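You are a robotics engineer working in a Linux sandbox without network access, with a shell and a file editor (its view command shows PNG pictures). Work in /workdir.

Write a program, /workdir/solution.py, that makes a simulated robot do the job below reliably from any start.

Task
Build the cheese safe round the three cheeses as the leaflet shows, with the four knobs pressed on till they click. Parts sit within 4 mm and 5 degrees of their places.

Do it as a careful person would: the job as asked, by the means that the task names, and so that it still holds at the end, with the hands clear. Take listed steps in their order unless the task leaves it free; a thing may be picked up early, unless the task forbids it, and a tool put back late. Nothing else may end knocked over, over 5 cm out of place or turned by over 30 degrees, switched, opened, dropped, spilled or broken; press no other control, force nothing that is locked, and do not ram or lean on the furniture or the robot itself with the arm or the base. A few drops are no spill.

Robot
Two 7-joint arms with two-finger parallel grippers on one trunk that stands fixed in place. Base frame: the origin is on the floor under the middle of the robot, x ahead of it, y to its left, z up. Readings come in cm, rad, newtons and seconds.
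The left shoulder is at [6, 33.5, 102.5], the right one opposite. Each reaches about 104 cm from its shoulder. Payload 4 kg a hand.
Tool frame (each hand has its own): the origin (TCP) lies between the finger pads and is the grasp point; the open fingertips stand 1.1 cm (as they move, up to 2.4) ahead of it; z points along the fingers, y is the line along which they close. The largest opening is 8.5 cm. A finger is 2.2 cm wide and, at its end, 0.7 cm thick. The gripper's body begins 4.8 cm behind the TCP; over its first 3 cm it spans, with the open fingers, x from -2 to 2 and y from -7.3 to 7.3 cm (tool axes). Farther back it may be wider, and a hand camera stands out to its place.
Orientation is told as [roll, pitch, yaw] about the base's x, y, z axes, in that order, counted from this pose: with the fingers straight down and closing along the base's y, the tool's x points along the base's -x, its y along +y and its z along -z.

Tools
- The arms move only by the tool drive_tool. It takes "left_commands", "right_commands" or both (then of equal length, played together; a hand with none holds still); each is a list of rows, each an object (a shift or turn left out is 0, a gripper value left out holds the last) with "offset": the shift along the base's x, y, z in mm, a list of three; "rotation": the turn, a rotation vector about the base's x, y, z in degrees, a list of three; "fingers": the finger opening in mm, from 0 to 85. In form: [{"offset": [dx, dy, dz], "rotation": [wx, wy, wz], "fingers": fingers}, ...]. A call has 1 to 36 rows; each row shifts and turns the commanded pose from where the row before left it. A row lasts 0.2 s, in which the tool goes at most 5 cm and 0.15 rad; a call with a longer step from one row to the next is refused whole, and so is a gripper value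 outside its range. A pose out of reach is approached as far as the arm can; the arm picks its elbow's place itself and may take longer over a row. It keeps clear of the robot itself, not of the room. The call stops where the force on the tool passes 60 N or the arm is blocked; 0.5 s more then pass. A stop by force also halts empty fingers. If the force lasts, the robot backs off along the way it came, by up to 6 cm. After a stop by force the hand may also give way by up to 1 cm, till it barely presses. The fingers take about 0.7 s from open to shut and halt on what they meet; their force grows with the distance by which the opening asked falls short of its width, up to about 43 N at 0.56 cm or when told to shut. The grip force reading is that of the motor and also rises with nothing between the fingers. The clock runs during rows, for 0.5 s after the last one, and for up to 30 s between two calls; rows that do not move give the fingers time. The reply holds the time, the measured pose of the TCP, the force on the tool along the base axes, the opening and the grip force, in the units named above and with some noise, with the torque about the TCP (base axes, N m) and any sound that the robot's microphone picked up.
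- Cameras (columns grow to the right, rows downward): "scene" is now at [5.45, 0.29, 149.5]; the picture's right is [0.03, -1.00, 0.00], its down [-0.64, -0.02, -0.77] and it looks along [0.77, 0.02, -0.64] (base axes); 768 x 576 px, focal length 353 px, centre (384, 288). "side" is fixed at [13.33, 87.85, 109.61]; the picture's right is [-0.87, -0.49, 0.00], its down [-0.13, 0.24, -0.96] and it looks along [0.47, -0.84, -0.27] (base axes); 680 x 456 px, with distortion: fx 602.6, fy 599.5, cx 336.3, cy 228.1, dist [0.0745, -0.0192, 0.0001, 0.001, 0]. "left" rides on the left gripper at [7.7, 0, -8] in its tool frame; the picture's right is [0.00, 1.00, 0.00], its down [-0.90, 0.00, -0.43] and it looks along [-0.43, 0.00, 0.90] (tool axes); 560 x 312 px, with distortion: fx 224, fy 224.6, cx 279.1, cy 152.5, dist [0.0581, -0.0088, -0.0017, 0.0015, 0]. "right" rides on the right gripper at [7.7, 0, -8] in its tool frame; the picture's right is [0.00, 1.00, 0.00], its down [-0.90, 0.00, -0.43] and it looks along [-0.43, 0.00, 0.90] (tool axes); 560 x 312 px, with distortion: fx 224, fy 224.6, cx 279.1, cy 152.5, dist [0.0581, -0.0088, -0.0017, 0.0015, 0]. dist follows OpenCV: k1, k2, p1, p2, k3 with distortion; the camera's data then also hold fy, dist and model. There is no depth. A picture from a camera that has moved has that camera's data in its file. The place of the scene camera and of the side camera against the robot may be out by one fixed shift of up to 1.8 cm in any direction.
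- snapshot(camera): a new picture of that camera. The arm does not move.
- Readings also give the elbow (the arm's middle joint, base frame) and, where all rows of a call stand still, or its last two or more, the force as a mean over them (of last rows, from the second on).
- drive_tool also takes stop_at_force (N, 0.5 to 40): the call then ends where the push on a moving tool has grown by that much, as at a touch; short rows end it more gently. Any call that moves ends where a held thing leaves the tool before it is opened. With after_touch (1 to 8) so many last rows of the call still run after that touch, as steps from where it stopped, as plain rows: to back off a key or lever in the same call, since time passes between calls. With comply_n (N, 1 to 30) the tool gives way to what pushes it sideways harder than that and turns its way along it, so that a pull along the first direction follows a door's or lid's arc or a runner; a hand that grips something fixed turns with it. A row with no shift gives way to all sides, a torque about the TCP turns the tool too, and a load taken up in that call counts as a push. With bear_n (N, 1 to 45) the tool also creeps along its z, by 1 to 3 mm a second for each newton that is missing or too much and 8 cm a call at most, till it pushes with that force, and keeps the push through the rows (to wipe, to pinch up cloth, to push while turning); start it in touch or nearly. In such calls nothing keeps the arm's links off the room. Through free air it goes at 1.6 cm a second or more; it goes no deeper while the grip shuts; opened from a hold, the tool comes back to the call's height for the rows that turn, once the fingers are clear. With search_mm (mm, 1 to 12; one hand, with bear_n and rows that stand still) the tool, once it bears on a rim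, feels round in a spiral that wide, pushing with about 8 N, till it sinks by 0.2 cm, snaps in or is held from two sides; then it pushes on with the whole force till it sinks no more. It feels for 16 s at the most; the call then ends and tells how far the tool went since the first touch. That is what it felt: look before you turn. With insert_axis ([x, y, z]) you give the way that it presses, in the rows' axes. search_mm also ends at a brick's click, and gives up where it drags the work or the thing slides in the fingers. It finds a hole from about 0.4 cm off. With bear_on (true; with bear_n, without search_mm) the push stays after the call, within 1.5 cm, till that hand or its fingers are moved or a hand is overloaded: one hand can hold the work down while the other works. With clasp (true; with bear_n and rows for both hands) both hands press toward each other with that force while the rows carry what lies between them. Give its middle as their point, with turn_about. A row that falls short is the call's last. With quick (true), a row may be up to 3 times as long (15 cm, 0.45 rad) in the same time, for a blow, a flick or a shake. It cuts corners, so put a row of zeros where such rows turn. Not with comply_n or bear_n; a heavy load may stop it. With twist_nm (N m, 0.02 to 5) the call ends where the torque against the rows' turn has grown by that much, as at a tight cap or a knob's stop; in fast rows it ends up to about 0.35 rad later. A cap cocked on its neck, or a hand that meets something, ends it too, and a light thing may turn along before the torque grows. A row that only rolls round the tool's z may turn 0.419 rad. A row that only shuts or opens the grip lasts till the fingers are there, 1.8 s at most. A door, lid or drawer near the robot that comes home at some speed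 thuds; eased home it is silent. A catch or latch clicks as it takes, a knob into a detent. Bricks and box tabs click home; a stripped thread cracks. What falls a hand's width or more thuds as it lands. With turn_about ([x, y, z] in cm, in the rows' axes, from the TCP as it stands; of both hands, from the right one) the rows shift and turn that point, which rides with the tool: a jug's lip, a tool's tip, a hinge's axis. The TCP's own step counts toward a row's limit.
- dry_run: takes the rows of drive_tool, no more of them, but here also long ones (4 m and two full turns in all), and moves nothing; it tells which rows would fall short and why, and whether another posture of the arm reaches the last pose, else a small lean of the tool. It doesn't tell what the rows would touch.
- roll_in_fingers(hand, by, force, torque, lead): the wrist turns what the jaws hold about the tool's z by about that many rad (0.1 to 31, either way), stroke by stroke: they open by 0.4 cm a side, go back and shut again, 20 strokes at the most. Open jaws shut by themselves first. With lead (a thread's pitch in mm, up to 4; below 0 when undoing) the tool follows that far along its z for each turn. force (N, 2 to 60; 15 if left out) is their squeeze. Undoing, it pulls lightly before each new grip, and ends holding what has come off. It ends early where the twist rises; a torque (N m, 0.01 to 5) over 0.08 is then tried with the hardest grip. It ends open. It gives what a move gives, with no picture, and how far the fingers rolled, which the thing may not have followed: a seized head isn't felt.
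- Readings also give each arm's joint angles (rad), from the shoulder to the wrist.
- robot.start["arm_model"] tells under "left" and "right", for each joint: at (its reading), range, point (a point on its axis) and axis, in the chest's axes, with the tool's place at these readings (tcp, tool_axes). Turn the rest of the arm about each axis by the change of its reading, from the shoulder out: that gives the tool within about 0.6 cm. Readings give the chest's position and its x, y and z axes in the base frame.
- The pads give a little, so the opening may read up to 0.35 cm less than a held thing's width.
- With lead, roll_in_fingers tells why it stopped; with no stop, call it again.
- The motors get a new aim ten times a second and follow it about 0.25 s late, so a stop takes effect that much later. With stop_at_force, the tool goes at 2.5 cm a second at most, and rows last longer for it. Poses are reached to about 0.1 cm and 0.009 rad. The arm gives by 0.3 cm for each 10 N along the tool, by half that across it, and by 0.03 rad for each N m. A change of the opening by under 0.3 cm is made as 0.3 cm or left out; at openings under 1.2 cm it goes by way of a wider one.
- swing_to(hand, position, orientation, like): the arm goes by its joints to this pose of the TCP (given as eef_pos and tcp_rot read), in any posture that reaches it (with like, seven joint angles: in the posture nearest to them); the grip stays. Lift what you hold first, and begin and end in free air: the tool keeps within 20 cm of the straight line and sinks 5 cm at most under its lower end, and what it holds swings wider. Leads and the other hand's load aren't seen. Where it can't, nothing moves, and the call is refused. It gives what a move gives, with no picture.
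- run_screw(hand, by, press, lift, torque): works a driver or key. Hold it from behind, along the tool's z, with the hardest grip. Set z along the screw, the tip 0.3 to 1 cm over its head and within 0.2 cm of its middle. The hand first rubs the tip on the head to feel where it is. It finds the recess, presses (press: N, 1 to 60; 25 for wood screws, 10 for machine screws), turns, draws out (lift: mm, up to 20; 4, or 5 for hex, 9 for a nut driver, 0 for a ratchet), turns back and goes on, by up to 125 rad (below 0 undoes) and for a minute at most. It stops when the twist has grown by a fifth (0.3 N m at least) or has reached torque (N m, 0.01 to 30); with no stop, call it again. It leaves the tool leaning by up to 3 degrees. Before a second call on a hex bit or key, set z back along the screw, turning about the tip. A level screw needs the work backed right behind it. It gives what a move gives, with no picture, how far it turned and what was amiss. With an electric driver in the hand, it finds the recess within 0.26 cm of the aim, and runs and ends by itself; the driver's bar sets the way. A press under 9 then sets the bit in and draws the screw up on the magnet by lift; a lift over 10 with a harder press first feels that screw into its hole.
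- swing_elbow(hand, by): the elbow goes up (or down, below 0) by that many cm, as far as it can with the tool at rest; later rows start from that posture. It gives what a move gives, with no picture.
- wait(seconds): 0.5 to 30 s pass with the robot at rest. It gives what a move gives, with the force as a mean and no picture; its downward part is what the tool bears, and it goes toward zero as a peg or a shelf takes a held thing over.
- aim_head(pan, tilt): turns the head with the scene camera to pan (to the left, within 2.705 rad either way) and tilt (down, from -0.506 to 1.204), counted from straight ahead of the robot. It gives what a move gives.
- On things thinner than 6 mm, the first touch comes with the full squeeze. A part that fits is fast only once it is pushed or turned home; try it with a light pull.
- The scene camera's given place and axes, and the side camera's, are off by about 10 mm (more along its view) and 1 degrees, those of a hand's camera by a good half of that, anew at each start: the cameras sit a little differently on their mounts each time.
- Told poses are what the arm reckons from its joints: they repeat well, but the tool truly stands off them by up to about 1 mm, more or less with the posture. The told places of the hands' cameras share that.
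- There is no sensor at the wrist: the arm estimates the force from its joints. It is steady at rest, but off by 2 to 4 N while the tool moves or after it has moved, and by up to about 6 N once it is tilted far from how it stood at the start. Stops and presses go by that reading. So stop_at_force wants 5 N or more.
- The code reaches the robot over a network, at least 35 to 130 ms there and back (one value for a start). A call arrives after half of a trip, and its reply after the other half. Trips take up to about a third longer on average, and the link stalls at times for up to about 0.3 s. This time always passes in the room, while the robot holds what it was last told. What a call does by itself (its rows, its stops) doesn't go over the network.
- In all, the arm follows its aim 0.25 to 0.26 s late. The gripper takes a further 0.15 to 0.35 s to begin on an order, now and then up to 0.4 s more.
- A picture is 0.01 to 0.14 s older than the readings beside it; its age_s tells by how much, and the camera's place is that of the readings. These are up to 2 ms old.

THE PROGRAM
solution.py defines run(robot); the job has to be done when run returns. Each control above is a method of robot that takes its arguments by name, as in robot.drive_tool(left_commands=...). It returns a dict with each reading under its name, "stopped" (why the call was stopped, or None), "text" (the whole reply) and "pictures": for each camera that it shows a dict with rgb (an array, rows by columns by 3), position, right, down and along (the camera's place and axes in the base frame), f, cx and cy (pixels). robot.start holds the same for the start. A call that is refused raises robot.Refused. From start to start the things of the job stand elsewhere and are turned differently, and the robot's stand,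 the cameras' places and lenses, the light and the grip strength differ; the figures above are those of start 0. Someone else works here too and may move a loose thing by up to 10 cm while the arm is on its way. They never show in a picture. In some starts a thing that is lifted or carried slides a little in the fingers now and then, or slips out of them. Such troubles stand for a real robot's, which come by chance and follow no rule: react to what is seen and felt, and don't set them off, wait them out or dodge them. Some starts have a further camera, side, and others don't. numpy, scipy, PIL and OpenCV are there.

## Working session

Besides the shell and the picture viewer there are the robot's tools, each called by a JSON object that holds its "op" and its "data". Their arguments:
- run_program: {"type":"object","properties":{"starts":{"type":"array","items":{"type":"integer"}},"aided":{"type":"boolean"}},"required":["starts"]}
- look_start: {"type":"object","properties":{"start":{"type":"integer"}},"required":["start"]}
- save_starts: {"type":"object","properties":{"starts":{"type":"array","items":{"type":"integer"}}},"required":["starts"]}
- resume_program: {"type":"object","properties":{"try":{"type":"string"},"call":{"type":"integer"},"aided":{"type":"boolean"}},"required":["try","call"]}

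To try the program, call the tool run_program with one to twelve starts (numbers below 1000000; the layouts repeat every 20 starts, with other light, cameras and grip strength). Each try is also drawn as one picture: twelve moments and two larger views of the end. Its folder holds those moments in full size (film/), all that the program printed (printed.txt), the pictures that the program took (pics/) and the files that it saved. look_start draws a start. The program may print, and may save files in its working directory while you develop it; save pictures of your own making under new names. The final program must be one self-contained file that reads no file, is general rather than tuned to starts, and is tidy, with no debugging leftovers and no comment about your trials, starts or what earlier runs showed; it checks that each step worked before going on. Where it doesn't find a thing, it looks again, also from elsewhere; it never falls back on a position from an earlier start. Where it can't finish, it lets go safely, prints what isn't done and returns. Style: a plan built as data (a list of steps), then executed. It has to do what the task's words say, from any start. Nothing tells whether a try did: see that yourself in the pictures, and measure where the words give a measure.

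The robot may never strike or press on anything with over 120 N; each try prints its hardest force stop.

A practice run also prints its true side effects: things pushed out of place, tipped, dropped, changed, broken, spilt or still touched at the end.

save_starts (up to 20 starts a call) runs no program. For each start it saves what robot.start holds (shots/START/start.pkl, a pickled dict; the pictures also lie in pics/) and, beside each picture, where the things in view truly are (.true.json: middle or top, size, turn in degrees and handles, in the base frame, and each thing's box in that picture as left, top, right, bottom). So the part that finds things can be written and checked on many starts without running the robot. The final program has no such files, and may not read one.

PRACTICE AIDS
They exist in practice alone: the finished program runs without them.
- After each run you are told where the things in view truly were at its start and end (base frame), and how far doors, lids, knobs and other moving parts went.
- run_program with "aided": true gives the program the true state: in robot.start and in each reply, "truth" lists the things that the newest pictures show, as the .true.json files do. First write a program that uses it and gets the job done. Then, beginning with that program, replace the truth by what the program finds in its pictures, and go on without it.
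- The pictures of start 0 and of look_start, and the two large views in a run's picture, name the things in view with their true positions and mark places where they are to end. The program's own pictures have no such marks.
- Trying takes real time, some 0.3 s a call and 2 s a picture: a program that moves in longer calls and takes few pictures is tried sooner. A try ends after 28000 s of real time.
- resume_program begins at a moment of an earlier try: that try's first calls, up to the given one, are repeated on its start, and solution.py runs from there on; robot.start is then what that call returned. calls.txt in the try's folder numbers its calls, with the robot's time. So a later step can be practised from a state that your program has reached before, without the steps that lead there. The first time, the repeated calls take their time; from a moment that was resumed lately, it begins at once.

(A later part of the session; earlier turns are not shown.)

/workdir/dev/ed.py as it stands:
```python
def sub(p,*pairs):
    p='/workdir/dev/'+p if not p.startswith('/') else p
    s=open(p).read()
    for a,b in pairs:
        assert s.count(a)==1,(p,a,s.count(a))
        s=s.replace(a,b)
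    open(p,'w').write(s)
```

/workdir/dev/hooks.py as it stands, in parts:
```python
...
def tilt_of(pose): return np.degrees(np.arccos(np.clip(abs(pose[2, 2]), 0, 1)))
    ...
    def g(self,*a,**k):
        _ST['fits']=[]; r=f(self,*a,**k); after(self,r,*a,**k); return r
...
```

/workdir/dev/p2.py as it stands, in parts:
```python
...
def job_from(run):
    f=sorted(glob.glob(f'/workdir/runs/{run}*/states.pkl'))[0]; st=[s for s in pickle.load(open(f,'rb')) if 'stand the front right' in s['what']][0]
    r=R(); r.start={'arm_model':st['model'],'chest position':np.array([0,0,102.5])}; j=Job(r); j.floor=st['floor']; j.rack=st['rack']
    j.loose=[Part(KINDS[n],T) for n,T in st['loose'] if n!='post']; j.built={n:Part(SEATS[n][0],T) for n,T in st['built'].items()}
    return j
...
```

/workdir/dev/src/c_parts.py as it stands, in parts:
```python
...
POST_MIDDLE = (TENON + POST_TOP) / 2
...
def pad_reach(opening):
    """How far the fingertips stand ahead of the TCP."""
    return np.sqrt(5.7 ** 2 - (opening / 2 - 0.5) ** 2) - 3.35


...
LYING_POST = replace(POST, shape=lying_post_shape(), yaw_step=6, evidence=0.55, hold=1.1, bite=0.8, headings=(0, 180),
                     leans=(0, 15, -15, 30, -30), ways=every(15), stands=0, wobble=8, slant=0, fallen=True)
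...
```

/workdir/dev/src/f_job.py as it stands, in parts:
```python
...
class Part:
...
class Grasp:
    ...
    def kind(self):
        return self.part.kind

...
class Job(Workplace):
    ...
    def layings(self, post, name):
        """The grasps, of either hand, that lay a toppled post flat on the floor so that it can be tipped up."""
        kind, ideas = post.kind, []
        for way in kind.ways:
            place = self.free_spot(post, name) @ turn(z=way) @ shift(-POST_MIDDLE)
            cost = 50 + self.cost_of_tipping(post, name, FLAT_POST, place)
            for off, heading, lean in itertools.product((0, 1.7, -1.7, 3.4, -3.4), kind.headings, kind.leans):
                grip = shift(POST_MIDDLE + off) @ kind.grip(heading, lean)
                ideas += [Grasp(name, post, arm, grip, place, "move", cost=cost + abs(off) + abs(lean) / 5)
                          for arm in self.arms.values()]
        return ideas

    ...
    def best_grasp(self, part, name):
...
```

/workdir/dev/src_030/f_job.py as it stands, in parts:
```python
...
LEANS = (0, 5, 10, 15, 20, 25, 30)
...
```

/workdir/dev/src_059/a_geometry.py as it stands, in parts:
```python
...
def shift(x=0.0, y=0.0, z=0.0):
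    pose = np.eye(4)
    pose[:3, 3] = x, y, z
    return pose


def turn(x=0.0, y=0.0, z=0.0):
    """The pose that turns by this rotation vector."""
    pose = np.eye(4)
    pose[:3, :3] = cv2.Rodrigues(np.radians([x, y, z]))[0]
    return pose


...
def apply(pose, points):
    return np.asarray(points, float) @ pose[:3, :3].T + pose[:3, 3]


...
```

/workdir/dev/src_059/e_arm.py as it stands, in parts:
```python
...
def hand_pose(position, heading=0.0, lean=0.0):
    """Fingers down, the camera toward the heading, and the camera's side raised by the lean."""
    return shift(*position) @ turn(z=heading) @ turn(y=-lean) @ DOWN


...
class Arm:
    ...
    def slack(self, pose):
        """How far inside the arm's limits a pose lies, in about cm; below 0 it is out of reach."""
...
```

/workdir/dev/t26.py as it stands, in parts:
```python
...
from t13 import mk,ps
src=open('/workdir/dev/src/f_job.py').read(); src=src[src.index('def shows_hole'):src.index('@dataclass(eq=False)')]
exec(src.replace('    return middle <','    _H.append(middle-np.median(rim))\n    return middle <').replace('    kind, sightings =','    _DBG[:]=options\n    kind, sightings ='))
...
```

{"op": "run_program", "data": {"starts": [130,601,12,600,455,604]}}

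```text
start 130: the program ran to its end; ended at 1896 s after 1102 calls; force stops 0; side effects: none; picture: runs/061_start130/film.png
truly, at the start (base frame, cm): cheese safe floor middle [53.7, 5.8, 75.3], turned -88.0 degrees; grooved post middle [44.5, -18.0, 81.4], turned -95.0 degrees; grooved post middle [44.0, -23.1, 81.4], turned -5.0 degrees; grooved post middle [43.5, -28.3, 81.4], turned -95.0 degrees; grooved post middle [43.1, -33.5, 81.4], turned -5.0 degrees; gauze panel middle [49.8, -26.3, 79.3], turned -95.0 degrees; gauze panel middle [53.8, -26.6, 79.3], turned -95.0 degrees; gauze panel middle [57.8, -27.0, 79.3], turned -95.0 degrees; sliding gauze door middle [62.1, -27.4, 81.1], turned -95.0 degrees; small camembert middle [39.0, 45.3, 75.7], turned 0.0 degrees; blue cheese wedge middle [39.0, 37.5, 76.0], turned 0.0 degrees; waxed gouda block middle [39.0, 30.6, 75.7], turned 0.0 degrees; cheese safe roof middle [54.7, 38.0, 76.5], turned -90.0 degrees; brass knob middle [38.3, -17.4, 75.4], turned -95.0 degrees; brass knob middle [37.8, -22.6, 75.4], turned -95.0 degrees; brass knob middle [37.4, -27.8, 75.4], turned -95.0 degrees
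truly, at the end (base frame, cm): cheese safe floor middle [53.7, 5.7, 75.3], turned -88.0 degrees; grooved post middle [60.7, 13.1, 81.9], turned 2.0 degrees; grooved post middle [46.8, -28.5, 75.5], turned 175.0 degrees; grooved post middle [61.1, -1.3, 81.9], turned -88.0 degrees; grooved post middle [46.3, 12.8, 81.9], turned 92.0 degrees; gauze panel middle [49.7, -27.6, 79.3], turned -94.0 degrees; gauze panel middle [53.7, -27.8, 79.3], turned -94.0 degrees; gauze panel middle [57.7, -27.9, 79.3], turned -94.0 degrees; sliding gauze door middle [62.2, -28.3, 81.1], turned -94.0 degrees; small camembert middle [39.0, 45.3, 75.7], turned 0.0 degrees; blue cheese wedge middle [39.0, 37.5, 76.0], turned 0.0 degrees; waxed gouda block middle [39.0, 30.6, 75.7], turned 0.0 degrees; cheese safe roof middle [54.7, 38.0, 76.5], turned -90.0 degrees; brass knob middle [37.9, -19.0, 75.4], turned -96.0 degrees; brass knob middle [37.6, -23.9, 75.4], turned -94.0 degrees; brass knob middle [37.2, -29.3, 75.4], turned -93.0 degrees
Stopped: there is no way to take the front right post to its place. Not done: stand the front right post

start 601: the program ran to its end; ended at 483 s after 321 calls; force stops 0; side effects: none; picture: runs/061_start601/film.png
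truly, at the start (base frame, cm): cheese safe floor middle [53.8, 2.2, 75.3], turned -65.0 degrees; grooved post middle [44.3, -24.8, 81.4], turned -91.0 degrees; grooved post middle [44.3, -30.0, 81.4], turned -1.0 degrees; grooved post middle [44.2, -35.2, 81.4], turned -91.0 degrees; grooved post middle [44.2, -40.4, 81.4], turned -1.0 degrees; gauze panel middle [50.4, -32.7, 79.3], turned -91.0 degrees; gauze panel middle [54.4, -32.7, 79.3], turned -91.0 degrees; gauze panel middle [58.4, -32.7, 79.3], turned -91.0 degrees; sliding gauze door middle [62.7, -32.8, 81.1], turned -91.0 degrees; small camembert middle [42.5, 41.6, 75.7], turned -4.0 degrees; blue cheese wedge middle [42.0, 33.8, 76.0], turned -4.0 degrees; waxed gouda block middle [41.5, 26.9, 75.7], turned -4.0 degrees; cheese safe roof middle [57.7, 33.3, 76.5], turned -94.0 degrees; brass knob middle [38.1, -24.7, 75.4], turned -91.0 degrees; brass knob middle [38.1, -29.9, 75.4], turned -91.0 degrees; brass knob middle [38.0, -35.1, 75.4], turned -91.0 degrees
truly, at the end (base frame, cm): cheese safe floor middle [52.3, 1.4, 75.3], turned -64.0 degrees; grooved post middle [55.7, 11.0, 81.9], turned 26.0 degrees; grooved post middle [42.7, 4.8, 81.9], turned 116.0 degrees; grooved post middle [61.9, -2.0, 81.9], turned -64.0 degrees; grooved post middle [48.9, -8.2, 81.9], turned -155.0 degrees; gauze panel middle [50.4, -32.7, 79.3], turned -91.0 degrees; gauze panel middle [54.4, -32.7, 79.3], turned -91.0 degrees; gauze panel middle [58.4, -32.7, 79.3], turned -91.0 degrees; sliding gauze door middle [62.7, -32.8, 81.1], turned -91.0 degrees; small camembert middle [42.5, 41.6, 75.7], turned -4.0 degrees; blue cheese wedge middle [42.0, 33.8, 76.0], turned -4.0 degrees; waxed gouda block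 middle [41.5, 26.9, 75.7], turned -4.0 degrees; cheese safe roof middle [57.7, 33.3, 76.5], turned -94.0 degrees; brass knob middle [38.1, -24.7, 75.4], turned -91.0 degrees; brass knob middle [38.1, -29.9, 75.4], turned -91.0 degrees; brass knob middle [38.0, -35.1, 75.4], turned -91.0 degrees
The cheese safe is built.

start 12: the program ran to its end; ended at 539 s after 366 calls; force stops 0; side effects: none; picture: runs/061_start12/film.png
truly, at the start (base frame, cm): cheese safe floor middle [54.1, 5.4, 75.3], turned -97.0 degrees; grooved post middle [47.1, -16.1, 81.4], turned -102.0 degrees; grooved post middle [46.0, -21.2, 81.4], turned -12.0 degrees; grooved post middle [44.9, -26.2, 81.4], turned -102.0 degrees; grooved post middle [43.8, -31.3, 81.4], turned -12.0 degrees; gauze panel middle [51.4, -25.0, 79.3], turned -102.0 degrees; gauze panel middle [55.3, -25.8, 79.3], turned -102.0 degrees; gauze panel middle [59.2, -26.7, 79.3], turned -102.0 degrees; sliding gauze door middle [63.4, -27.6, 81.1], turned -102.0 degrees; small camembert middle [39.7, 43.1, 75.7], turned -4.0 degrees; blue cheese wedge middle [39.1, 35.3, 76.0], turned -4.0 degrees; waxed gouda block middle [38.6, 28.4, 75.7], turned -4.0 degrees; cheese safe roof middle [54.8, 34.6, 76.5], turned -94.0 degrees; brass knob middle [41.0, -14.8, 75.4], turned -102.0 degrees; brass knob middle [39.9, -19.9, 75.4], turned -102.0 degrees; brass knob middle [38.8, -24.9, 75.4], turned -102.0 degrees
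truly, at the end (base frame, cm): cheese safe floor middle [54.1, 5.4, 75.3], turned -97.0 degrees; grooved post middle [60.4, -2.6, 81.9], turned -98.0 degrees; grooved post middle [62.1, 11.7, 81.9], turned -7.0 degrees; grooved post middle [46.1, -0.9, 81.9], turned 173.0 degrees; grooved post middle [47.9, 13.5, 81.9], turned 83.0 degrees; gauze panel middle [51.4, -25.0, 79.3], turned -102.0 degrees; gauze panel middle [55.3, -25.8, 79.3], turned -102.0 degrees; gauze panel middle [59.2, -26.7, 79.3], turned -102.0 degrees; sliding gauze door middle [63.4, -27.6, 81.1], turned -102.0 degrees; small camembert middle [39.7, 43.1, 75.7], turned -4.0 degrees; blue cheese wedge middle [39.1, 35.3, 76.0], turned -4.0 degrees; waxed gouda block middle [38.6, 28.4, 75.7], turned -4.0 degrees; cheese safe roof middle [54.8, 34.6, 76.5], turned -94.0 degrees; brass knob middle [41.0, -14.8, 75.4], turned -102.0 degrees; brass knob middle [39.9, -19.9, 75.4], turned -102.0 degrees; brass knob middle [38.8, -24.9, 75.4], turned -102.0 degrees
The cheese safe is built.

start 600: the program ran to its end; ended at 679 s after 430 calls; force stops 0; side effects: none; picture: runs/061_start600/film.png
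truly, at the start (base frame, cm): cheese safe floor middle [67.4, 3.0, 75.3], turned -104.0 degrees; grooved post middle [58.7, -20.6, 81.4], turned -92.0 degrees; grooved post middle [58.5, -25.8, 81.4], turned -2.0 degrees; grooved post middle [58.3, -31.0, 81.4], turned -92.0 degrees; grooved post middle [58.2, -36.2, 81.4], turned -2.0 degrees; gauze panel middle [64.5, -28.6, 79.3], turned -92.0 degrees; gauze panel middle [68.5, -28.7, 79.3], turned -92.0 degrees; gauze panel middle [72.5, -28.9, 79.3], turned -92.0 degrees; sliding gauze door middle [76.8, -29.0, 81.1], turned -92.0 degrees; small camembert middle [57.3, 48.2, 75.7], turned -12.0 degrees; blue cheese wedge middle [55.6, 40.5, 76.0], turned -12.0 degrees; waxed gouda block middle [54.2, 33.8, 75.7], turned -12.0 degrees; cheese safe roof middle [71.1, 37.8, 76.5], turned -102.0 degrees; brass knob middle [52.5, -20.4, 75.4], turned -92.0 degrees; brass knob middle [52.3, -25.6, 75.4], turned -92.0 degrees; brass knob middle [52.1, -30.8, 75.4], turned -92.0 degrees
truly, at the end (base frame, cm): cheese safe floor middle [57.9, 5.4, 75.3], turned -103.0 degrees; grooved post middle [63.3, -3.3, 81.9], turned -103.0 degrees; grooved post middle [66.5, 10.8, 81.9], turned -13.0 degrees; grooved post middle [52.6, 14.0, 81.9], turned 77.0 degrees; grooved post middle [49.3, 0.0, 81.9], turned 167.0 degrees; gauze panel middle [64.8, -28.6, 79.3], turned -90.0 degrees; gauze panel middle [68.8, -28.6, 79.3], turned -90.0 degrees; gauze panel middle [72.8, -28.7, 79.3], turned -90.0 degrees; sliding gauze door middle [77.0, -28.7, 81.1], turned -90.0 degrees; small camembert middle [57.3, 48.2, 75.7], turned -12.0 degrees; blue cheese wedge middle [55.6, 40.5, 76.0], turned -12.0 degrees; waxed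 gouda block middle [54.2, 33.8, 75.7], turned -12.0 degrees; cheese safe roof middle [71.1, 37.8, 76.5], turned -102.0 degrees; brass knob middle [52.2, -20.7, 75.4], turned -91.0 degrees; brass knob middle [52.3, -26.0, 75.4], turned -90.0 degrees; brass knob middle [52.2, -31.2, 75.4], turned -90.0 degrees
The cheese safe is built.

start 455: the program ran to its end; ended at 493 s after 322 calls; force stops 0; side effects: none; picture: runs/061_start455/film.png
truly, at the start (base frame, cm): cheese safe floor middle [62.3, 3.0, 75.3], turned -102.0 degrees; grooved post middle [55.9, -19.1, 81.4], turned -101.0 degrees; grooved post middle [54.9, -24.2, 81.4], turned -11.0 degrees; grooved post middle [53.9, -29.3, 81.4], turned -101.0 degrees; grooved post middle [52.9, -34.4, 81.4], turned -11.0 degrees; gauze panel middle [60.3, -27.9, 79.3], turned -101.0 degrees; gauze panel middle [64.3, -28.6, 79.3], turned -101.0 degrees; gauze panel middle [68.2, -29.4, 79.3], turned -101.0 degrees; sliding gauze door middle [72.4, -30.2, 81.1], turned -101.0 degrees; small camembert middle [52.2, 44.9, 75.7], turned -14.0 degrees; blue cheese wedge middle [50.3, 37.4, 76.0], turned -14.0 degrees; waxed gouda block middle [48.6, 30.7, 75.7], turned -14.0 degrees; cheese safe roof middle [65.6, 33.9, 76.5], turned -104.0 degrees; brass knob middle [49.8, -17.9, 75.4], turned -101.0 degrees; brass knob middle [48.8, -23.0, 75.4], turned -101.0 degrees; brass knob middle [47.8, -28.1, 75.4], turned -101.0 degrees
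truly, at the end (base frame, cm): cheese safe floor middle [53.0, 5.0, 75.3], turned -102.0 degrees; grooved post middle [58.6, -3.5, 81.9], turned -102.0 degrees; grooved post middle [61.5, 10.6, 81.9], turned -12.0 degrees; grooved post middle [44.5, -0.6, 81.9], turned 168.0 degrees; grooved post middle [47.4, 13.5, 81.9], turned 78.0 degrees; gauze panel middle [60.3, -27.9, 79.3], turned -101.0 degrees; gauze panel middle [64.3, -28.6, 79.3], turned -101.0 degrees; gauze panel middle [68.2, -29.4, 79.3], turned -101.0 degrees; sliding gauze door middle [72.4, -30.2, 81.1], turned -101.0 degrees; small camembert middle [52.2, 44.9, 75.7], turned -14.0 degrees; blue cheese wedge middle [50.3, 37.4, 76.0], turned -14.0 degrees; waxed gouda block middle [48.6, 30.7, 75.7], turned -14.0 degrees; cheese safe roof middle [65.6, 33.9, 76.5], turned -104.0 degrees; brass knob middle [49.8, -17.9, 75.4], turned -101.0 degrees; brass knob middle [48.8, -23.0, 75.4], turned -101.0 degrees; brass knob middle [47.8, -28.1, 75.4], turned -101.0 degrees
The cheese safe is built.

start 604: the program ran to its end; ended at 678 s after 436 calls; force stops 0; side effects: none; picture: runs/061_start604/film.png
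truly, at the start (base frame, cm): cheese safe floor middle [68.9, -6.2, 75.3], turned -88.0 degrees; grooved post middle [59.1, -27.3, 81.4], turned -97.0 degrees; grooved post middle [58.5, -32.5, 81.4], turned -7.0 degrees; grooved post middle [57.9, -37.6, 81.4], turned -97.0 degrees; grooved post middle [57.3, -42.8, 81.4], turned -7.0 degrees; gauze panel middle [64.2, -35.8, 79.3], turned -97.0 degrees; gauze panel middle [68.2, -36.2, 79.3], turned -97.0 degrees; gauze panel middle [72.2, -36.7, 79.3], turned -97.0 degrees; sliding gauze door middle [76.4, -37.2, 81.1], turned -97.0 degrees; small camembert middle [58.0, 35.5, 75.7], turned -19.0 degrees; blue cheese wedge middle [55.5, 28.1, 76.0], turned -19.0 degrees; waxed gouda block middle [53.3, 21.5, 75.7], turned -19.0 degrees; cheese safe roof middle [70.5, 23.5, 76.5], turned -109.0 degrees; brass knob middle [52.9, -26.6, 75.4], turned -97.0 degrees; brass knob middle [52.3, -31.8, 75.4], turned -97.0 degrees; brass knob middle [51.7, -36.9, 75.4], turned -97.0 degrees
truly, at the end (base frame, cm): cheese safe floor middle [60.7, -6.4, 75.3], turned -89.0 degrees; grooved post middle [67.8, 1.0, 81.9], turned 1.0 degrees; grooved post middle [68.1, -13.4, 81.9], turned -89.0 degrees; grooved post middle [53.7, -13.7, 81.9], turned -179.0 degrees; grooved post middle [53.4, 0.7, 81.9], turned 91.0 degrees; gauze panel middle [64.2, -35.8, 79.3], turned -97.0 degrees; gauze panel middle [68.2, -36.2, 79.3], turned -97.0 degrees; gauze panel middle [72.2, -36.7, 79.3], turned -97.0 degrees; sliding gauze door middle [76.5, -37.2, 81.1], turned -97.0 degrees; small camembert middle [58.0, 35.5, 75.7], turned -19.0 degrees; blue cheese wedge middle [55.5, 28.1, 76.0], turned -19.0 degrees; waxed gouda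 block middle [53.3, 21.5, 75.7], turned -19.0 degrees; cheese safe roof middle [70.5, 23.5, 76.5], turned -109.0 degrees; brass knob middle [52.9, -26.6, 75.4], turned -97.0 degrees; brass knob middle [52.3, -31.8, 75.4], turned -97.0 degrees; brass knob middle [51.7, -36.9, 75.4], turned -97.0 degrees
The cheese safe is built.
```

```bash
cd /workdir; for r in 130 601 12 600 455 604; do echo "--- $r"; grep -E "STRAY|INJECT|SLIP|TROUBLE|pulled|PUTDOWN|thud" runs/061_start$r/log.txt | cut -c1-170 | head -24; done
```

```text
--- 130
  INJECT 1.0 (58.96 13.03 103.15 y-178.4 t20.0)
    #130 t221 r 32.0 [58.94, 12.99, 103.1] F [0.9, 0.7, -1.3] w 3.25 0.2  {'heard': 'thud'}
  TROUBLE Trouble('injected drop')
  SLIP back left post tool (58.93 12.99 103.10 y-178.5 t20.0) picked (44.45 -17.98 74.33 y-95.1 t0.2)
  p31 STRAY lying (61.72 12.67 74.82 y-5.3 t4.5) -> (61.60 12.86 76.33 y-5.8 t10.1) 0.75 0.75 0.75 0.75 0.75
  PUTDOWN (52.61 14.00 76.60 y-58.4 t0.0)
  PUTDOWN (56.92 7.54 76.60 y-43.4 t90.0)
  TROUBLE Trouble('the right hand lost its part')
  SLIP front left post tool (43.92 -23.17 101.96 y175.0 t0.1) picked (43.94 -23.21 74.43 y-5.2 t0.1)
  p54 STRAY standing (60.14 -2.65 76.63 y-91.5 t9.5) -> None 0.59 0.52 0.52 0.52 0.51
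  p58 STRAY standing (60.70 13.08 76.41 y3.0 t5.2) -> None 0.55 0.54 0.54 0.54 0.54
  p62 STRAY standing (60.86 12.24 76.59 y-81.5 t2.8) -> None 0.92 0.74 0.62 0.53 0.49
  p66 STRAY standing (60.86 -2.20 76.62 y-90.9 t10.5) -> None 0.49 0.49 0.49 0.49 0.49
  p70 STRAY standing (59.75 14.22 76.67 y4.5 t9.2) -> None 0.58 0.57 0.57 0.53 0.52
  p74 STRAY standing (60.86 -1.22 76.43 y-90.5 t1.3) -> None 0.81 0.81 0.79 0.63 0.58
  p78 STRAY lying (45.79 -33.59 74.07 y84.8 t2.0) -> None 0.61 0.61 0.61 0.61 0.61
  p82 STRAY lying (47.71 -20.44 74.24 y-95.9 t1.5) -> (47.75 -20.46 74.19 y-96.0 t2.9) 0.85 0.84 0.84 0.84 0.84
  TROUBLE Trouble('there is no way to take the front right post to its place')
  p93 STRAY standing (47.92 12.19 76.68 y-121.8 t0.8) -> None 0.45 0.45 0.45 0.45 0.45
  p97 STRAY standing (60.90 12.57 76.37 y3.7 t2.4) -> None 0.75 0.50 0.50 0.50 0.50
  p101 STRAY standing (60.68 14.35 76.74 y1.5 t12.5) -> None 0.46 0.45 0.45 0.44 0.44
  p105 STRAY standing (46.81 12.77 76.49 y97.5 t2.5) -> None 0.86 0.81 0.63 0.61 0.56
  p109 STRAY standing (47.06 12.79 76.39 y91.6 t2.7) -> None 0.68 0.63 0.63 0.62 0.60
  p112 STRAY lying (47.09 29.90 74.56 y90.6 t2.8) -> None 0.91 0.89 0.87 0.86 0.86
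--- 601
  pulled 1.5 (52.72 1.56 74.00 y25.7 t0.0)
  INJECT 1.0 (54.31 10.32 102.75 y-154.5 t5.0)
    #154 t255 r 32.0 [54.31, 10.31, 102.76] F [-2.2, 1.2, 1.1] w 3.2 0.0  {'heard': 'thud'}
  TROUBLE Trouble('injected drop')
  SLIP back left post tool (54.31 10.31 102.76 y-154.5 t5.1) picked (44.43 -24.69 74.41 y-90.9 t0.2)
  p36 STRAY standing (54.54 10.45 76.57 y30.5 t0.3) -> (54.53 10.49 76.70 y31.1 t0.1) 0.73 0.73 0.73 0.73 0.72
--- 12
  INJECT 1.0 (61.87 10.01 102.96 y-97.4 t20.1)
    #138 t230 r 32.0 [61.84, 10.03, 102.93] F [-0.3, 0.1, -0.4] w 3.19 0.1  {'heard': 'thud'}
  TROUBLE Trouble('injected drop')
  SLIP back left post tool (61.84 10.02 102.94 y-97.4 t20.2) picked (45.88 -21.12 74.33 y-12.4 t0.1)
  p34 STRAY lying (62.09 12.34 77.49 y80.9 t8.1) -> (62.14 12.62 76.29 y80.8 t5.9) 0.75 0.75 0.75 0.75 0.75
  PUTDOWN (62.17 3.59 76.60 y142.9 t0.0)
  PUTDOWN (56.40 8.64 76.60 y112.9 t90.0)
--- 600
  pulled 9.0 (58.07 5.45 74.00 y-12.4 t0.0)
  INJECT 0.0 (58.25 -30.87 102.96 y87.7 t5.2)
    #223 t342 r 32.0 [58.25, -30.87, 102.93] F [0.2, 1.2, -1.4] w 3.2 0.0  {'heard': 'thud'}
  TROUBLE Trouble('injected drop')
  SLIP front left post tool (58.25 -30.87 102.94 y87.7 t5.2) picked (58.28 -31.04 74.39 y-92.3 t0.3)
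  p46 STRAY standing (63.46 -2.83 76.41 y-103.2 t2.4) -> None 0.67 0.66 0.64 0.63 0.58
  p50 STRAY standing (63.43 -3.04 76.43 y-105.6 t1.7) -> None 0.62 0.60 0.58 0.57 0.57
  p54 STRAY standing (64.41 -4.29 76.67 y-105.3 t9.8) -> None 0.56 0.55 0.55 0.55 0.54
  p58 STRAY lying (50.03 12.70 74.63 y-103.3 t5.6) -> None 0.47 0.45 0.44 0.44 0.43
  p62 STRAY lying (50.14 4.45 75.35 y73.8 t9.0) -> None 0.42 0.41 0.41 0.41 0.41
  p66 STRAY standing (65.15 10.56 76.65 y88.0 t0.2) -> None 0.53 0.51 0.51 0.49 0.46
  p70 STRAY standing (58.34 -31.11 74.50 y-93.4 t10.2) -> (58.36 -31.06 74.47 y-92.7 t10.4) 0.81 0.81 0.80 0.80 0.80
--- 455
  pulled 9.0 (53.13 5.02 74.00 y-11.9 t0.0)
  INJECT 1.0 (46.04 13.78 102.60 y168.4 t0.1)
    #229 t356 r 32.0 [46.01, 13.87, 102.68] F [0.2, -2.5, -1.9] w 3.2 0.0  {'heard': 'thud'}
  TROUBLE Trouble('injected drop')
  SLIP front left post tool (46.02 13.87 102.68 y168.4 t0.1) picked (52.89 -34.37 74.44 y-11.0 t0.2)
  p46 STRAY standing (46.06 13.76 76.55 y77.8 t0.1) -> (46.16 13.82 76.68 y79.3 t0.1) 0.82 0.82 0.82 0.82 0.82
--- 604
  pulled 7.0 (60.37 -6.17 74.00 y1.1 t0.0)
  INJECT 1.0 (66.12 0.68 102.92 y-178.8 t14.8)
    #156 t272 r 32.0 [66.13, 0.71, 102.96] F [-0.4, -0.6, 0.7] w 3.25 0.0  {'heard': 'thud'}
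  TROUBLE Trouble('injected drop')
  SLIP back left post tool (66.13 0.71 102.95 y-178.8 t14.8) picked (59.11 -27.38 74.31 y-96.8 t0.2)
  p36 STRAY standing (59.05 -43.22 76.72 y-103.1 t1.2) -> None 0.61 0.59 0.58 0.52 0.52
  p40 STRAY standing (58.02 -43.20 76.62 y-15.1 t5.2) -> None 0.65 0.62 0.59 0.58 0.58
  p44 STRAY standing (58.47 -38.87 76.67 y-45.6 t8.0) -> None 0.52 0.51 0.51 0.51 0.50
  p48 STRAY lying (66.87 1.92 74.42 y94.5 t1.7) -> (66.86 1.73 76.11 y94.3 t2.2) 0.69 0.69 0.69 0.69 0.69
  PUTDOWN (66.71 -9.64 76.60 y121.1 t0.0)
  PUTDOWN (62.95 -2.85 76.60 y106.1 t90.0)
```

View /workdir/runs/061_start130/film.png

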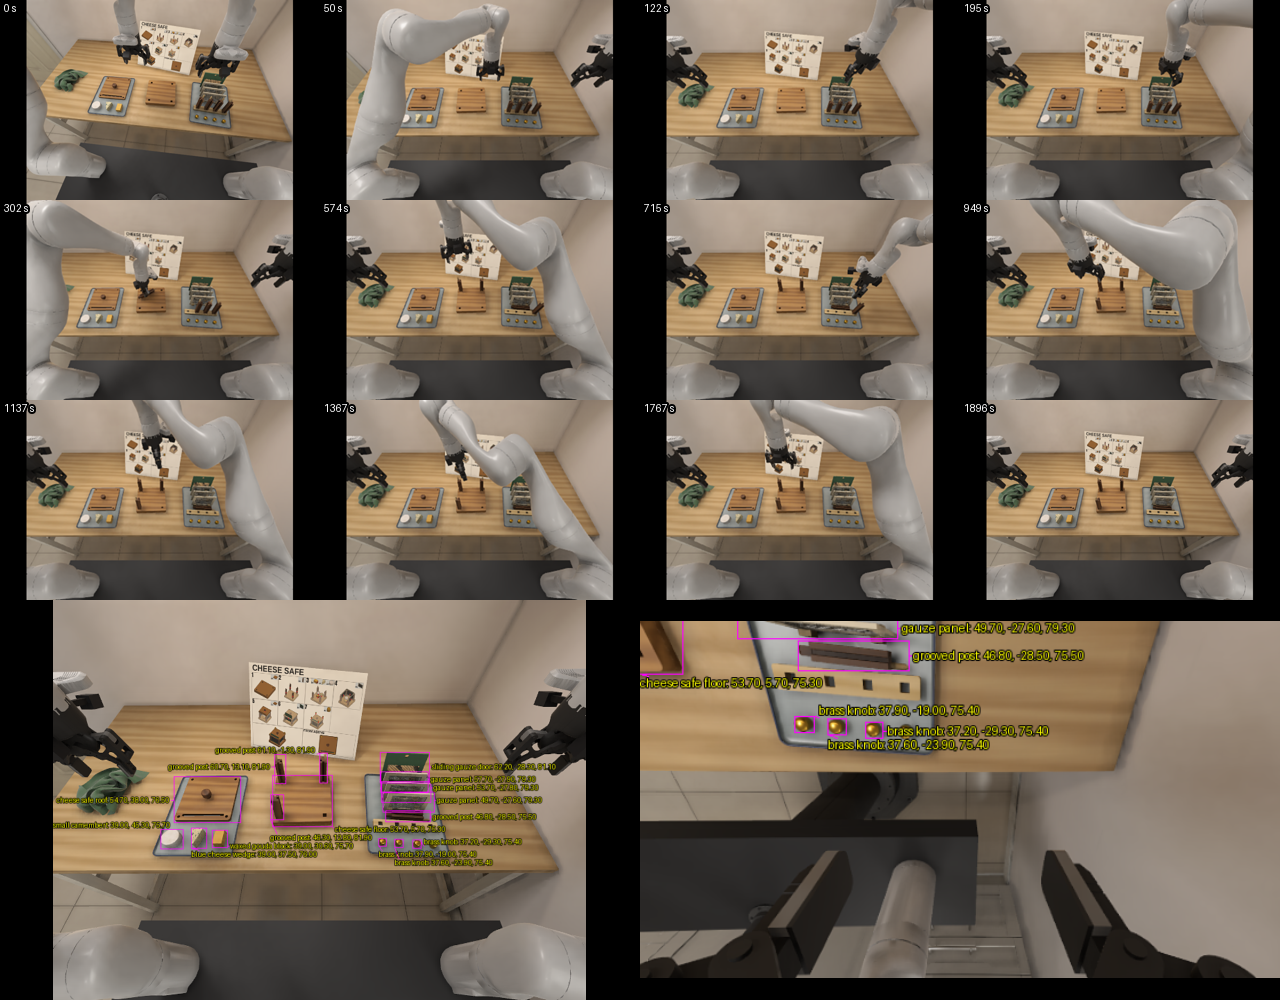

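```bash
cd /workdir
cp -r dev/src dev/src_061; cat dev/src/e_arm.py; cat dev/build.py; sed -n 1,93p dev/src/a_geometry.py | grep -A8 "def hand_pose"
```

```text
# ---------------------------------------------------------------- moving

DOWN = turn(x=180)          # fingers down, with the hand's camera on the far side
TOLD_ZERO = turn(y=180)     # the tool's axes where its orientation reads zero
HOME_JOINTS = [0, 0.3, 0, 1.5, 0, 1.35, 0]
WIDE = 8.5
LEG = 9                     # rows between two looks at the elbow


class Trouble(Exception):
    """Something did not work, and may be tried again."""


def hand_pose(position, heading=0.0, lean=0.0):
    """Fingers down, the camera toward the heading, and the camera's side raised by the lean."""
    return shift(*position) @ turn(z=heading) @ turn(y=-lean) @ DOWN


def heading_of(pose):
    return yaw_of(pose @ DOWN)


class Link:
    """The robot and its newest readings."""

    def __init__(self, robot):
        self.robot, self.readings = robot, robot.start
        self.clicks = 0
        self.casts = {"scene": [], "left": [], "right": []}

    def call(self, tool, **arguments):
        try:
            self.readings = getattr(self.robot, tool)(**arguments)
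        except self.robot.Refused as refusal:
            raise Trouble(f"{tool} was refused: {refusal}")
        self.clicks += any(sound in str(self.readings.get("heard")) for sound in ("snap", "click"))
        return self.readings

    def picture(self, camera):
        """A picture taken at rest, rid of the cast that the camera's first few, wide views have shown."""
        self.call("wait", seconds=0.5)
        picture, casts = self.robot.snapshot(camera=camera)["pictures"][camera], self.casts[camera]
        if len(casts) < 7:
            casts.append(cast_of(picture["rgb"]))
        return {**picture, "rgb": without_cast(picture["rgb"], np.median(casts, 0))}


class Arm:
    def __init__(self, link, side):
        self.link, self.side = link, side
        self.outward = 1 if side == "left" else -1
        self.mount = None       # how its camera truly sits, once that is measured
        self.grip = None        # the opening and the force with which the fingers took what they hold
        model = link.robot.start["arm_model"][side]
        shoulder, elbow, wrist = np.array(model["point"])[[1, 3, 5]]
        self.shoulder = shoulder + link.readings["chest position"]
        self.upper, self.fore = np.linalg.norm(elbow - shoulder), np.linalg.norm(wrist - elbow)
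        self.tool_length = np.linalg.norm(model["tcp"] - wrist)
        self.home = hand_pose(self.shoulder + (32, 8.5 * self.outward, 5.5))

    def reading(self, name):
        return self.link.readings[f"{self.side}_{name}"]

    @property
    def pose(self):
        pose = shift(*self.reading("eef_pos"))
        pose[:3, :3] = Rotation.from_euler("xyz", self.reading("tcp_rot")).as_matrix()
        return pose @ TOLD_ZERO

    def posture(self, pose):
        """The wrist and the elbow at its highest, counted from the shoulder, with the tool at this pose."""
        wrist = pose[:3, 3] - self.tool_length * pose[:3, 2] - self.shoulder
        span = np.linalg.norm(wrist)
        to_elbow = min(self.upper, (span ** 2 + self.upper ** 2 - self.fore ** 2) / (2 * span))
        upward = unit(np.cross(wrist, np.cross((0, 0, 1), wrist)))
        return wrist, to_elbow * unit(wrist) + np.sqrt(self.upper ** 2 - to_elbow ** 2) * upward

    def slack(self, pose):
        """How far inside the arm's limits a pose lies, in about cm; below 0 it is out of reach."""
        wrist, elbow = self.posture(pose)
        span = np.linalg.norm(wrist)
        stretch = min(self.upper + self.fore - 1.3 - span, span - 26.5)
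        if stretch < 0:
            return stretch
        forearm, fingers = unit(wrist - elbow), pose[:3, 2]
        bend = np.degrees(np.arccos(np.clip(forearm @ fingers, -1, 1)))
        backward = np.degrees(np.arcsin(unit(np.cross(forearm, np.cross(elbow, wrist))) @ fingers))
        heading = heading_of(pose)
        twist = heading - np.degrees(np.arctan2(wrist[1], wrist[0]))
        return min(stretch, (114 - bend) / 4, (bend - 10) / 4, (13 - backward) / 4,
                   (155 - abs(twist)) / 8, (170 - abs(heading)) / 8)

    def sticks_out(self, pose):
        """How far the wrist stands out to the side, where a wall may be, beyond both the tool and a safe span."""
        wrist = self.posture(pose)[0]
        return self.outward * wrist[1] - max(20, self.outward * (pose[1, 3] - self.shoulder[1]) + 1)

    def within_reach(self, pose):
        """The pose, drawn level toward the middle of the arm's range as far as it has to be."""
        way = (pose[:3, 3] - self.shoulder) * (1, 1, 0)
        inward = -unit(way) * np.sign(np.linalg.norm(way) - 45)
        tries = [shift(*inward * 0.5 * k) @ pose for k in range(50)]
        return next((p for p in tries if self.slack(p) >= 0), pose)

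    def drive(self, rows, **options):
        """Runs the rows, and tells why they were stopped, if they were."""
        for first in range(0, len(rows), 36):
            reply = self.link.call("drive_tool", **{f"{self.side}_commands": rows[first:first + 36]}, **options)
            self.check_grip()
            if reply["stopped"]:
                return reply["stopped"]
        return None

    def check_grip(self):
        """A light grip's force is noisy, so only several low readings count as a loss."""
        if not self.grip:
            return
        width, force = self.grip
        for _ in range(4):
            if self.reading("width") > width - 0.3 and self.reading("grip_force") > 0.25 * force:
                return
            self.link.call("wait", seconds=0.5)
        self.grip = None
        raise Trouble(f"the {self.side} hand lost its part")

    def rows(self, start, goal, pace):
        """A straight line on which the camera never swings round past the robot's side."""
        swing = heading_of(goal) - heading_of(start)
        tilt = rotation_vector(turn(z=-swing) @ goal @ inverse(start))
        way = goal[:3, 3] - start[:3, 3]
        count = int(max(np.linalg.norm(way) / pace, (abs(swing) + np.linalg.norm(tilt)) / min(8, 5 * pace))) + 1
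        turns = [turn(z=swing * k / count) @ turn(*tilt * k / count) for k in range(count + 1)]
        return [{"offset": list(10 * way / count), "rotation": list(rotation_vector(b @ a.T))}
                for a, b in zip(turns, turns[1:])]

    def follow(self, goals, pace=4.0, **options):
        path = [self.pose, *goals]
        return self.drive([row for a, b in zip(path, path[1:]) for row in self.rows(a, b, pace)], **options)

    def go(self, goal, pace=4.0):
        """A straight move through free air. A stop for a part that is in fact still held doesn't end it."""
        for _ in range(10):
            rows = self.rows(self.pose, goal, pace)
            stopped = self.drive(rows[:LEG])
            if stopped and "held thing" not in stopped:
                break
            if pace > 2:
                self.raise_elbow()
            if not stopped and len(rows) <= LEG:
                break
        miss = np.linalg.norm((goal - self.pose)[:3, 3])
        if stopped or miss > 1.2:
            raise Trouble(f"the {self.side} arm fell {miss:.1f} cm short ({stopped or 'out of reach'})")

    def raise_elbow(self):
        """Left to itself, the elbow drifts out to the side, where a wall may be."""
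        off = self.posture(self.pose)[1] + self.shoulder - self.reading("elbow")
        if np.linalg.norm(off) > 10 and off[2] > 1:
            self.link.call("swing_elbow", hand=self.side, by=float(off[2]))

    def rise(self, height):
        """Straight up to the height, from whatever pose."""
        way = height - self.pose[2, 3]
        if way > 0:
            count = int(way / 3) + 1
            self.drive([{"offset": [0, 0, 10 * way / count]}] * count)

    def untwist(self):
        """An upper arm that has passed the upright may leave the shoulder turned round, with no room to move."""
        if abs(np.array(self.reading("joint angles"))[[0, 2]]).max() > 1.9:
            self.swing_home()

    def travel(self, goal, height):
        """Up to the height, across and down."""
        self.untwist()
        start = self.pose
        if apart(start, goal) > 1.5 or abs(heading_of(goal) - heading_of(start)) > 8:
            if start[2, 3] < height - 0.3:
                self.go(self.within_reach(at_level(start, height)))
            if goal[2, 3] < height - 0.3:
                self.go(self.within_reach(at_level(goal, height)))
        self.go(goal)

    def settle(self, goal, point, tolerance=0.035):
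        """Works off what friction in the joints leaves, till a point of the tool's is over its place."""
        for attempt in range(7):
            error = apply(goal, point) - apply(self.pose, point)
            tilt = rotation_vector(goal @ inverse(self.pose))
            if np.linalg.norm(error[:2]) < tolerance * (1 + attempt / 6) and np.linalg.norm(tilt) < 0.6:
                return
            tilt *= np.linalg.norm(tilt) > 0.3 and attempt < 3 or np.linalg.norm(tilt) >= 0.6
            error -= np.cross(np.radians(tilt), self.pose[:3, :3] @ point)
            self.drive([{"offset": list(10 * (0.9 if attempt == 0 else 0.6) * error), "rotation": list(0.8 * tilt)}])

    def feel(self, goals, force=8.0, pace=0.15):
        """Creeps through the goals, and tells whether something stopped the tool."""
        return bool(self.follow(goals, pace, stop_at_force=force))

    def sink(self, goal, pace, force=8.0):
        """Feels its way down, on past stops that prove to be nothing, and tells how far it fell short."""
        for _ in range(3):
            before = self.pose[2, 3]
            stopped = self.feel([goal], force, pace)
            if not stopped or self.pose[2, 3] < goal[2, 3] + 0.3 or before - self.pose[2, 3] < 0.1:
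                break
        return self.pose[2, 3] - goal[2, 3]

    def press(self, touch, most=38):
        """Presses straight down at a pose, harder and harder, and tells whether something clicked.

        The arm gives under the load and would slide off, so each step also steers back over the spot.
        """
        def step(down, count, steer):
            self.drive([{"offset": [*(steer * (touch - self.pose)[:2, 3]), -down]}] * count)

        self.go(shift(z=0.6) @ touch, 1.5)
        self.settle(shift(z=0.6) @ touch, (0, 0, pad_reach(0)), 0.08)
        clicks, rest = self.link.clicks, self.reading("force")[2]
        for _ in range(25):
            step(1.5, 2, 3)
            too_far = self.reading("force")[2] - rest > most or self.pose[2, 3] < touch[2, 3] - 0.7
            if self.link.clicks > clicks or too_far:
                break
        for _ in range(25):
            if self.pose[2, 3] > touch[2, 3] + 0.3:
                break
            step(-2.5, 3, 2)
        self.rise(touch[2, 3] + 3)
        return self.link.clicks > clicks

    def fingers(self, opening):
        self.grip = None
        self.drive([{"fingers": 10 * float(np.clip(opening, 0, WIDE))}])

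    def squeeze(self, opening):
        """Closes to the opening, and tells the mean force of the grip."""
        self.fingers(opening)
        return np.mean([self.link.call("wait", seconds=0.5)[f"{self.side}_grip_force"] for _ in range(3)])

    def take(self, width, give):
        """Shuts the fingers on something of about this width, and tells whether it is there."""
        force = self.squeeze(0)
        if abs(self.reading("width") - width) < give:
            self.grip = self.reading("width"), force
        return bool(self.grip)

    def take_softly(self, width, enough):
        """Closes a hair farther each time till the pads press hard enough; jaws that stall would bite."""
        opening = width - 0.075
        for attempt in range(20):
            force = self.squeeze(opening)
            if force > enough * (1 - 0.02 * attempt):
                self.grip = self.reading("width"), force
                break
            self.fingers(width + 0.7)
            opening -= 0.01 if force > 0.25 else 0.02
        return bool(self.grip)

    def swing_home(self):
        self.rise(self.home[2, 3] - 3)
        self.link.call("swing_to", hand=self.side, position=list(self.home[:3, 3]), like=HOME_JOINTS,
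                       orientation=list(Rotation.from_matrix((self.home @ TOLD_ZERO)[:3, :3]).as_euler("xyz")))

    def looking_at(self, point, heading, lean, distance):
        """The pose that shows a point in the middle of the picture, under the fingertips."""
        pose = hand_pose(point, heading, lean)
        return self.within_reach(pose @ shift(*-(np.array([7.7, 0, -8]) + distance * unit(np.array([-0.33, 0, 1])))))

    def view(self):
        picture = self.link.picture(self.side)
        self.check_grip()
        return View(picture, self.mount, [(finger_shape(self.reading("width")), self.pose)])

"""build.py [final] [resume RUN STEP] [extra.py ...]"""
import glob,sys,pickle,base64
args=sys.argv[1:]
s='\n\n'.join(open(f).read().strip('\n')+'\n' for f in sorted(glob.glob('/workdir/dev/src/*.py')))
if 'final' not in args:
    s+=open('/workdir/dev/hooks.py').read()
    if 'resume' in args:
        k=args.index('resume'); run,step=args[k+1:k+3]; del args[k:k+3]
        folder=sorted(glob.glob(f'/workdir/runs/{run}*'))[0]
        st=[x for x in pickle.load(open(folder+'/states.pkl','rb')) if step.split('#')[0] in x['what']][int((step+'#0').split('#')[1])]
        print(folder.split('/')[-1],'call',st['n'],st['what'])
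        s+='\n_ST["resume"]=pickle.loads(__import__("base64").b64decode(%r))\n'%base64.b64encode(pickle.dumps(st))
    for f in args: s+='\n'+open(f).read()
open('/workdir/solution.py','w').write(s); compile(s,'solution.py','exec'); print(len(s.splitlines()),'lines')
```

```bash
cd /workdir/dev && python3 - <<'EOF'
from ed import sub
sub('src/f_job.py',
('''itertools.product((0, 1.7, -1.7, 3.4, -3.4), kind.headings, kind.leans)''','''itertools.product((0, 1.7, -1.7, 3.4, -3.4, 4.4, -4.4), kind.headings, kind.leans)'''))
EOF
cat > s4.py <<'EOF'
from p2 import *
from multiprocessing import Pool
def one(a):
    lay,run=a; j=job_from(run); name='front right post'; out=f'{lay} rack {j.rack[:2,3].round()} '
    arm=j.arms['right']
    for side in (1,-1):
      out+=' || push lean %s'%next((lean for lean in LEANS if min(arm.slack(j.rack@hand_pose((3.35,y*side,.5),0,lean)@shift(z=-pad_reach(0))) for y in (-9.7,-4))>0),None)
      for lead in ('tenon','pin'):
        P=j.rack@(shift(3.35,side*11.4)@turn(z=-90*side) if lead=='tenon' else shift(3.35,side*(11.4-14.1))@turn(z=90*side))
        post=Part(LYING_POST,P,74.39); j.loose.append(post); t=time.time(); g=j.best_grasp(post,name); j.loose.pop()
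        out+=' | %d %s '%(side,lead)+('-' if not g else '%s off %.1f lean %.0f cost %.0f'%(g.arm.side[0],apply(g.grip,(0,0,0))[0]-POST_MIDDLE,tilt_of(g.grip),g.cost))+' %.0fs'%(time.time()-t)
    return out
runs=sorted({int(f.split('start')[-1])%20:f.split('/')[-1] for f in sorted(glob.glob('/workdir/runs/049*')+glob.glob('/workdir/runs/05[07]*')+glob.glob('/workdir/runs/044*'))}.items())
with Pool(2) as P:
    for l in P.imap(one,[runs[k] for k in map(int,sys.argv[1:])]): print(l,flush=True)
EOF
OMP_NUM_THREADS=1 timeout 570 python3 s4.py 10 2 0 5 17 4
```

```text
10 rack [ 44. -26.]  || push lean 0 | 1 tenon l off -4.4 lean 0 cost 105 4s | 1 pin l off 4.8 lean 15 cost 108 4s || push lean 0 | -1 tenon r off -4.4 lean 0 cost 105 3s | -1 pin r off 4.8 lean 15 cost 108 3s
2 rack [ 55. -29.]  || push lean 0 | 1 tenon r off -4.4 lean 0 cost 105 3s | 1 pin l off 4.8 lean 15 cost 108 3s || push lean 0 | -1 tenon r off -4.4 lean 0 cost 105 3s | -1 pin r off 4.8 lean 15 cost 108 3s
0 rack [ 58. -28.]  || push lean 0 | 1 tenon r off -4.4 lean 0 cost 105 3s | 1 pin r off 4.8 lean 15 cost 108 3s || push lean 0 | -1 tenon r off -4.4 lean 0 cost 105 3s | -1 pin r off 4.8 lean 15 cost 108 3s
5 rack [ 40. -31.]  || push lean 0 | 1 tenon l off -4.4 lean 0 cost 105 4s | 1 pin l off 4.8 lean 15 cost 108 4s || push lean 0 | -1 tenon r off -4.4 lean 0 cost 105 4s | -1 pin r off 4.8 lean 15 cost 108 4s
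17 rack [ 39. -40.]  || push lean 0 | 1 tenon r off -4.4 lean 0 cost 105 4s | 1 pin l off 4.8 lean 15 cost 108 4s || push lean 0 | -1 tenon r off -4.4 lean 0 cost 105 4s | -1 pin r off 4.8 lean 15 cost 139 4s
4 rack [ 58. -35.]  || push lean 0 | 1 tenon r off -4.4 lean 0 cost 104 3s | 1 pin r off 4.8 lean 15 cost 108 3s || push lean 0 | -1 tenon r off -4.4 lean 0 cost 105 3s | -1 pin r off 4.8 lean 15 cost 107 3s
```

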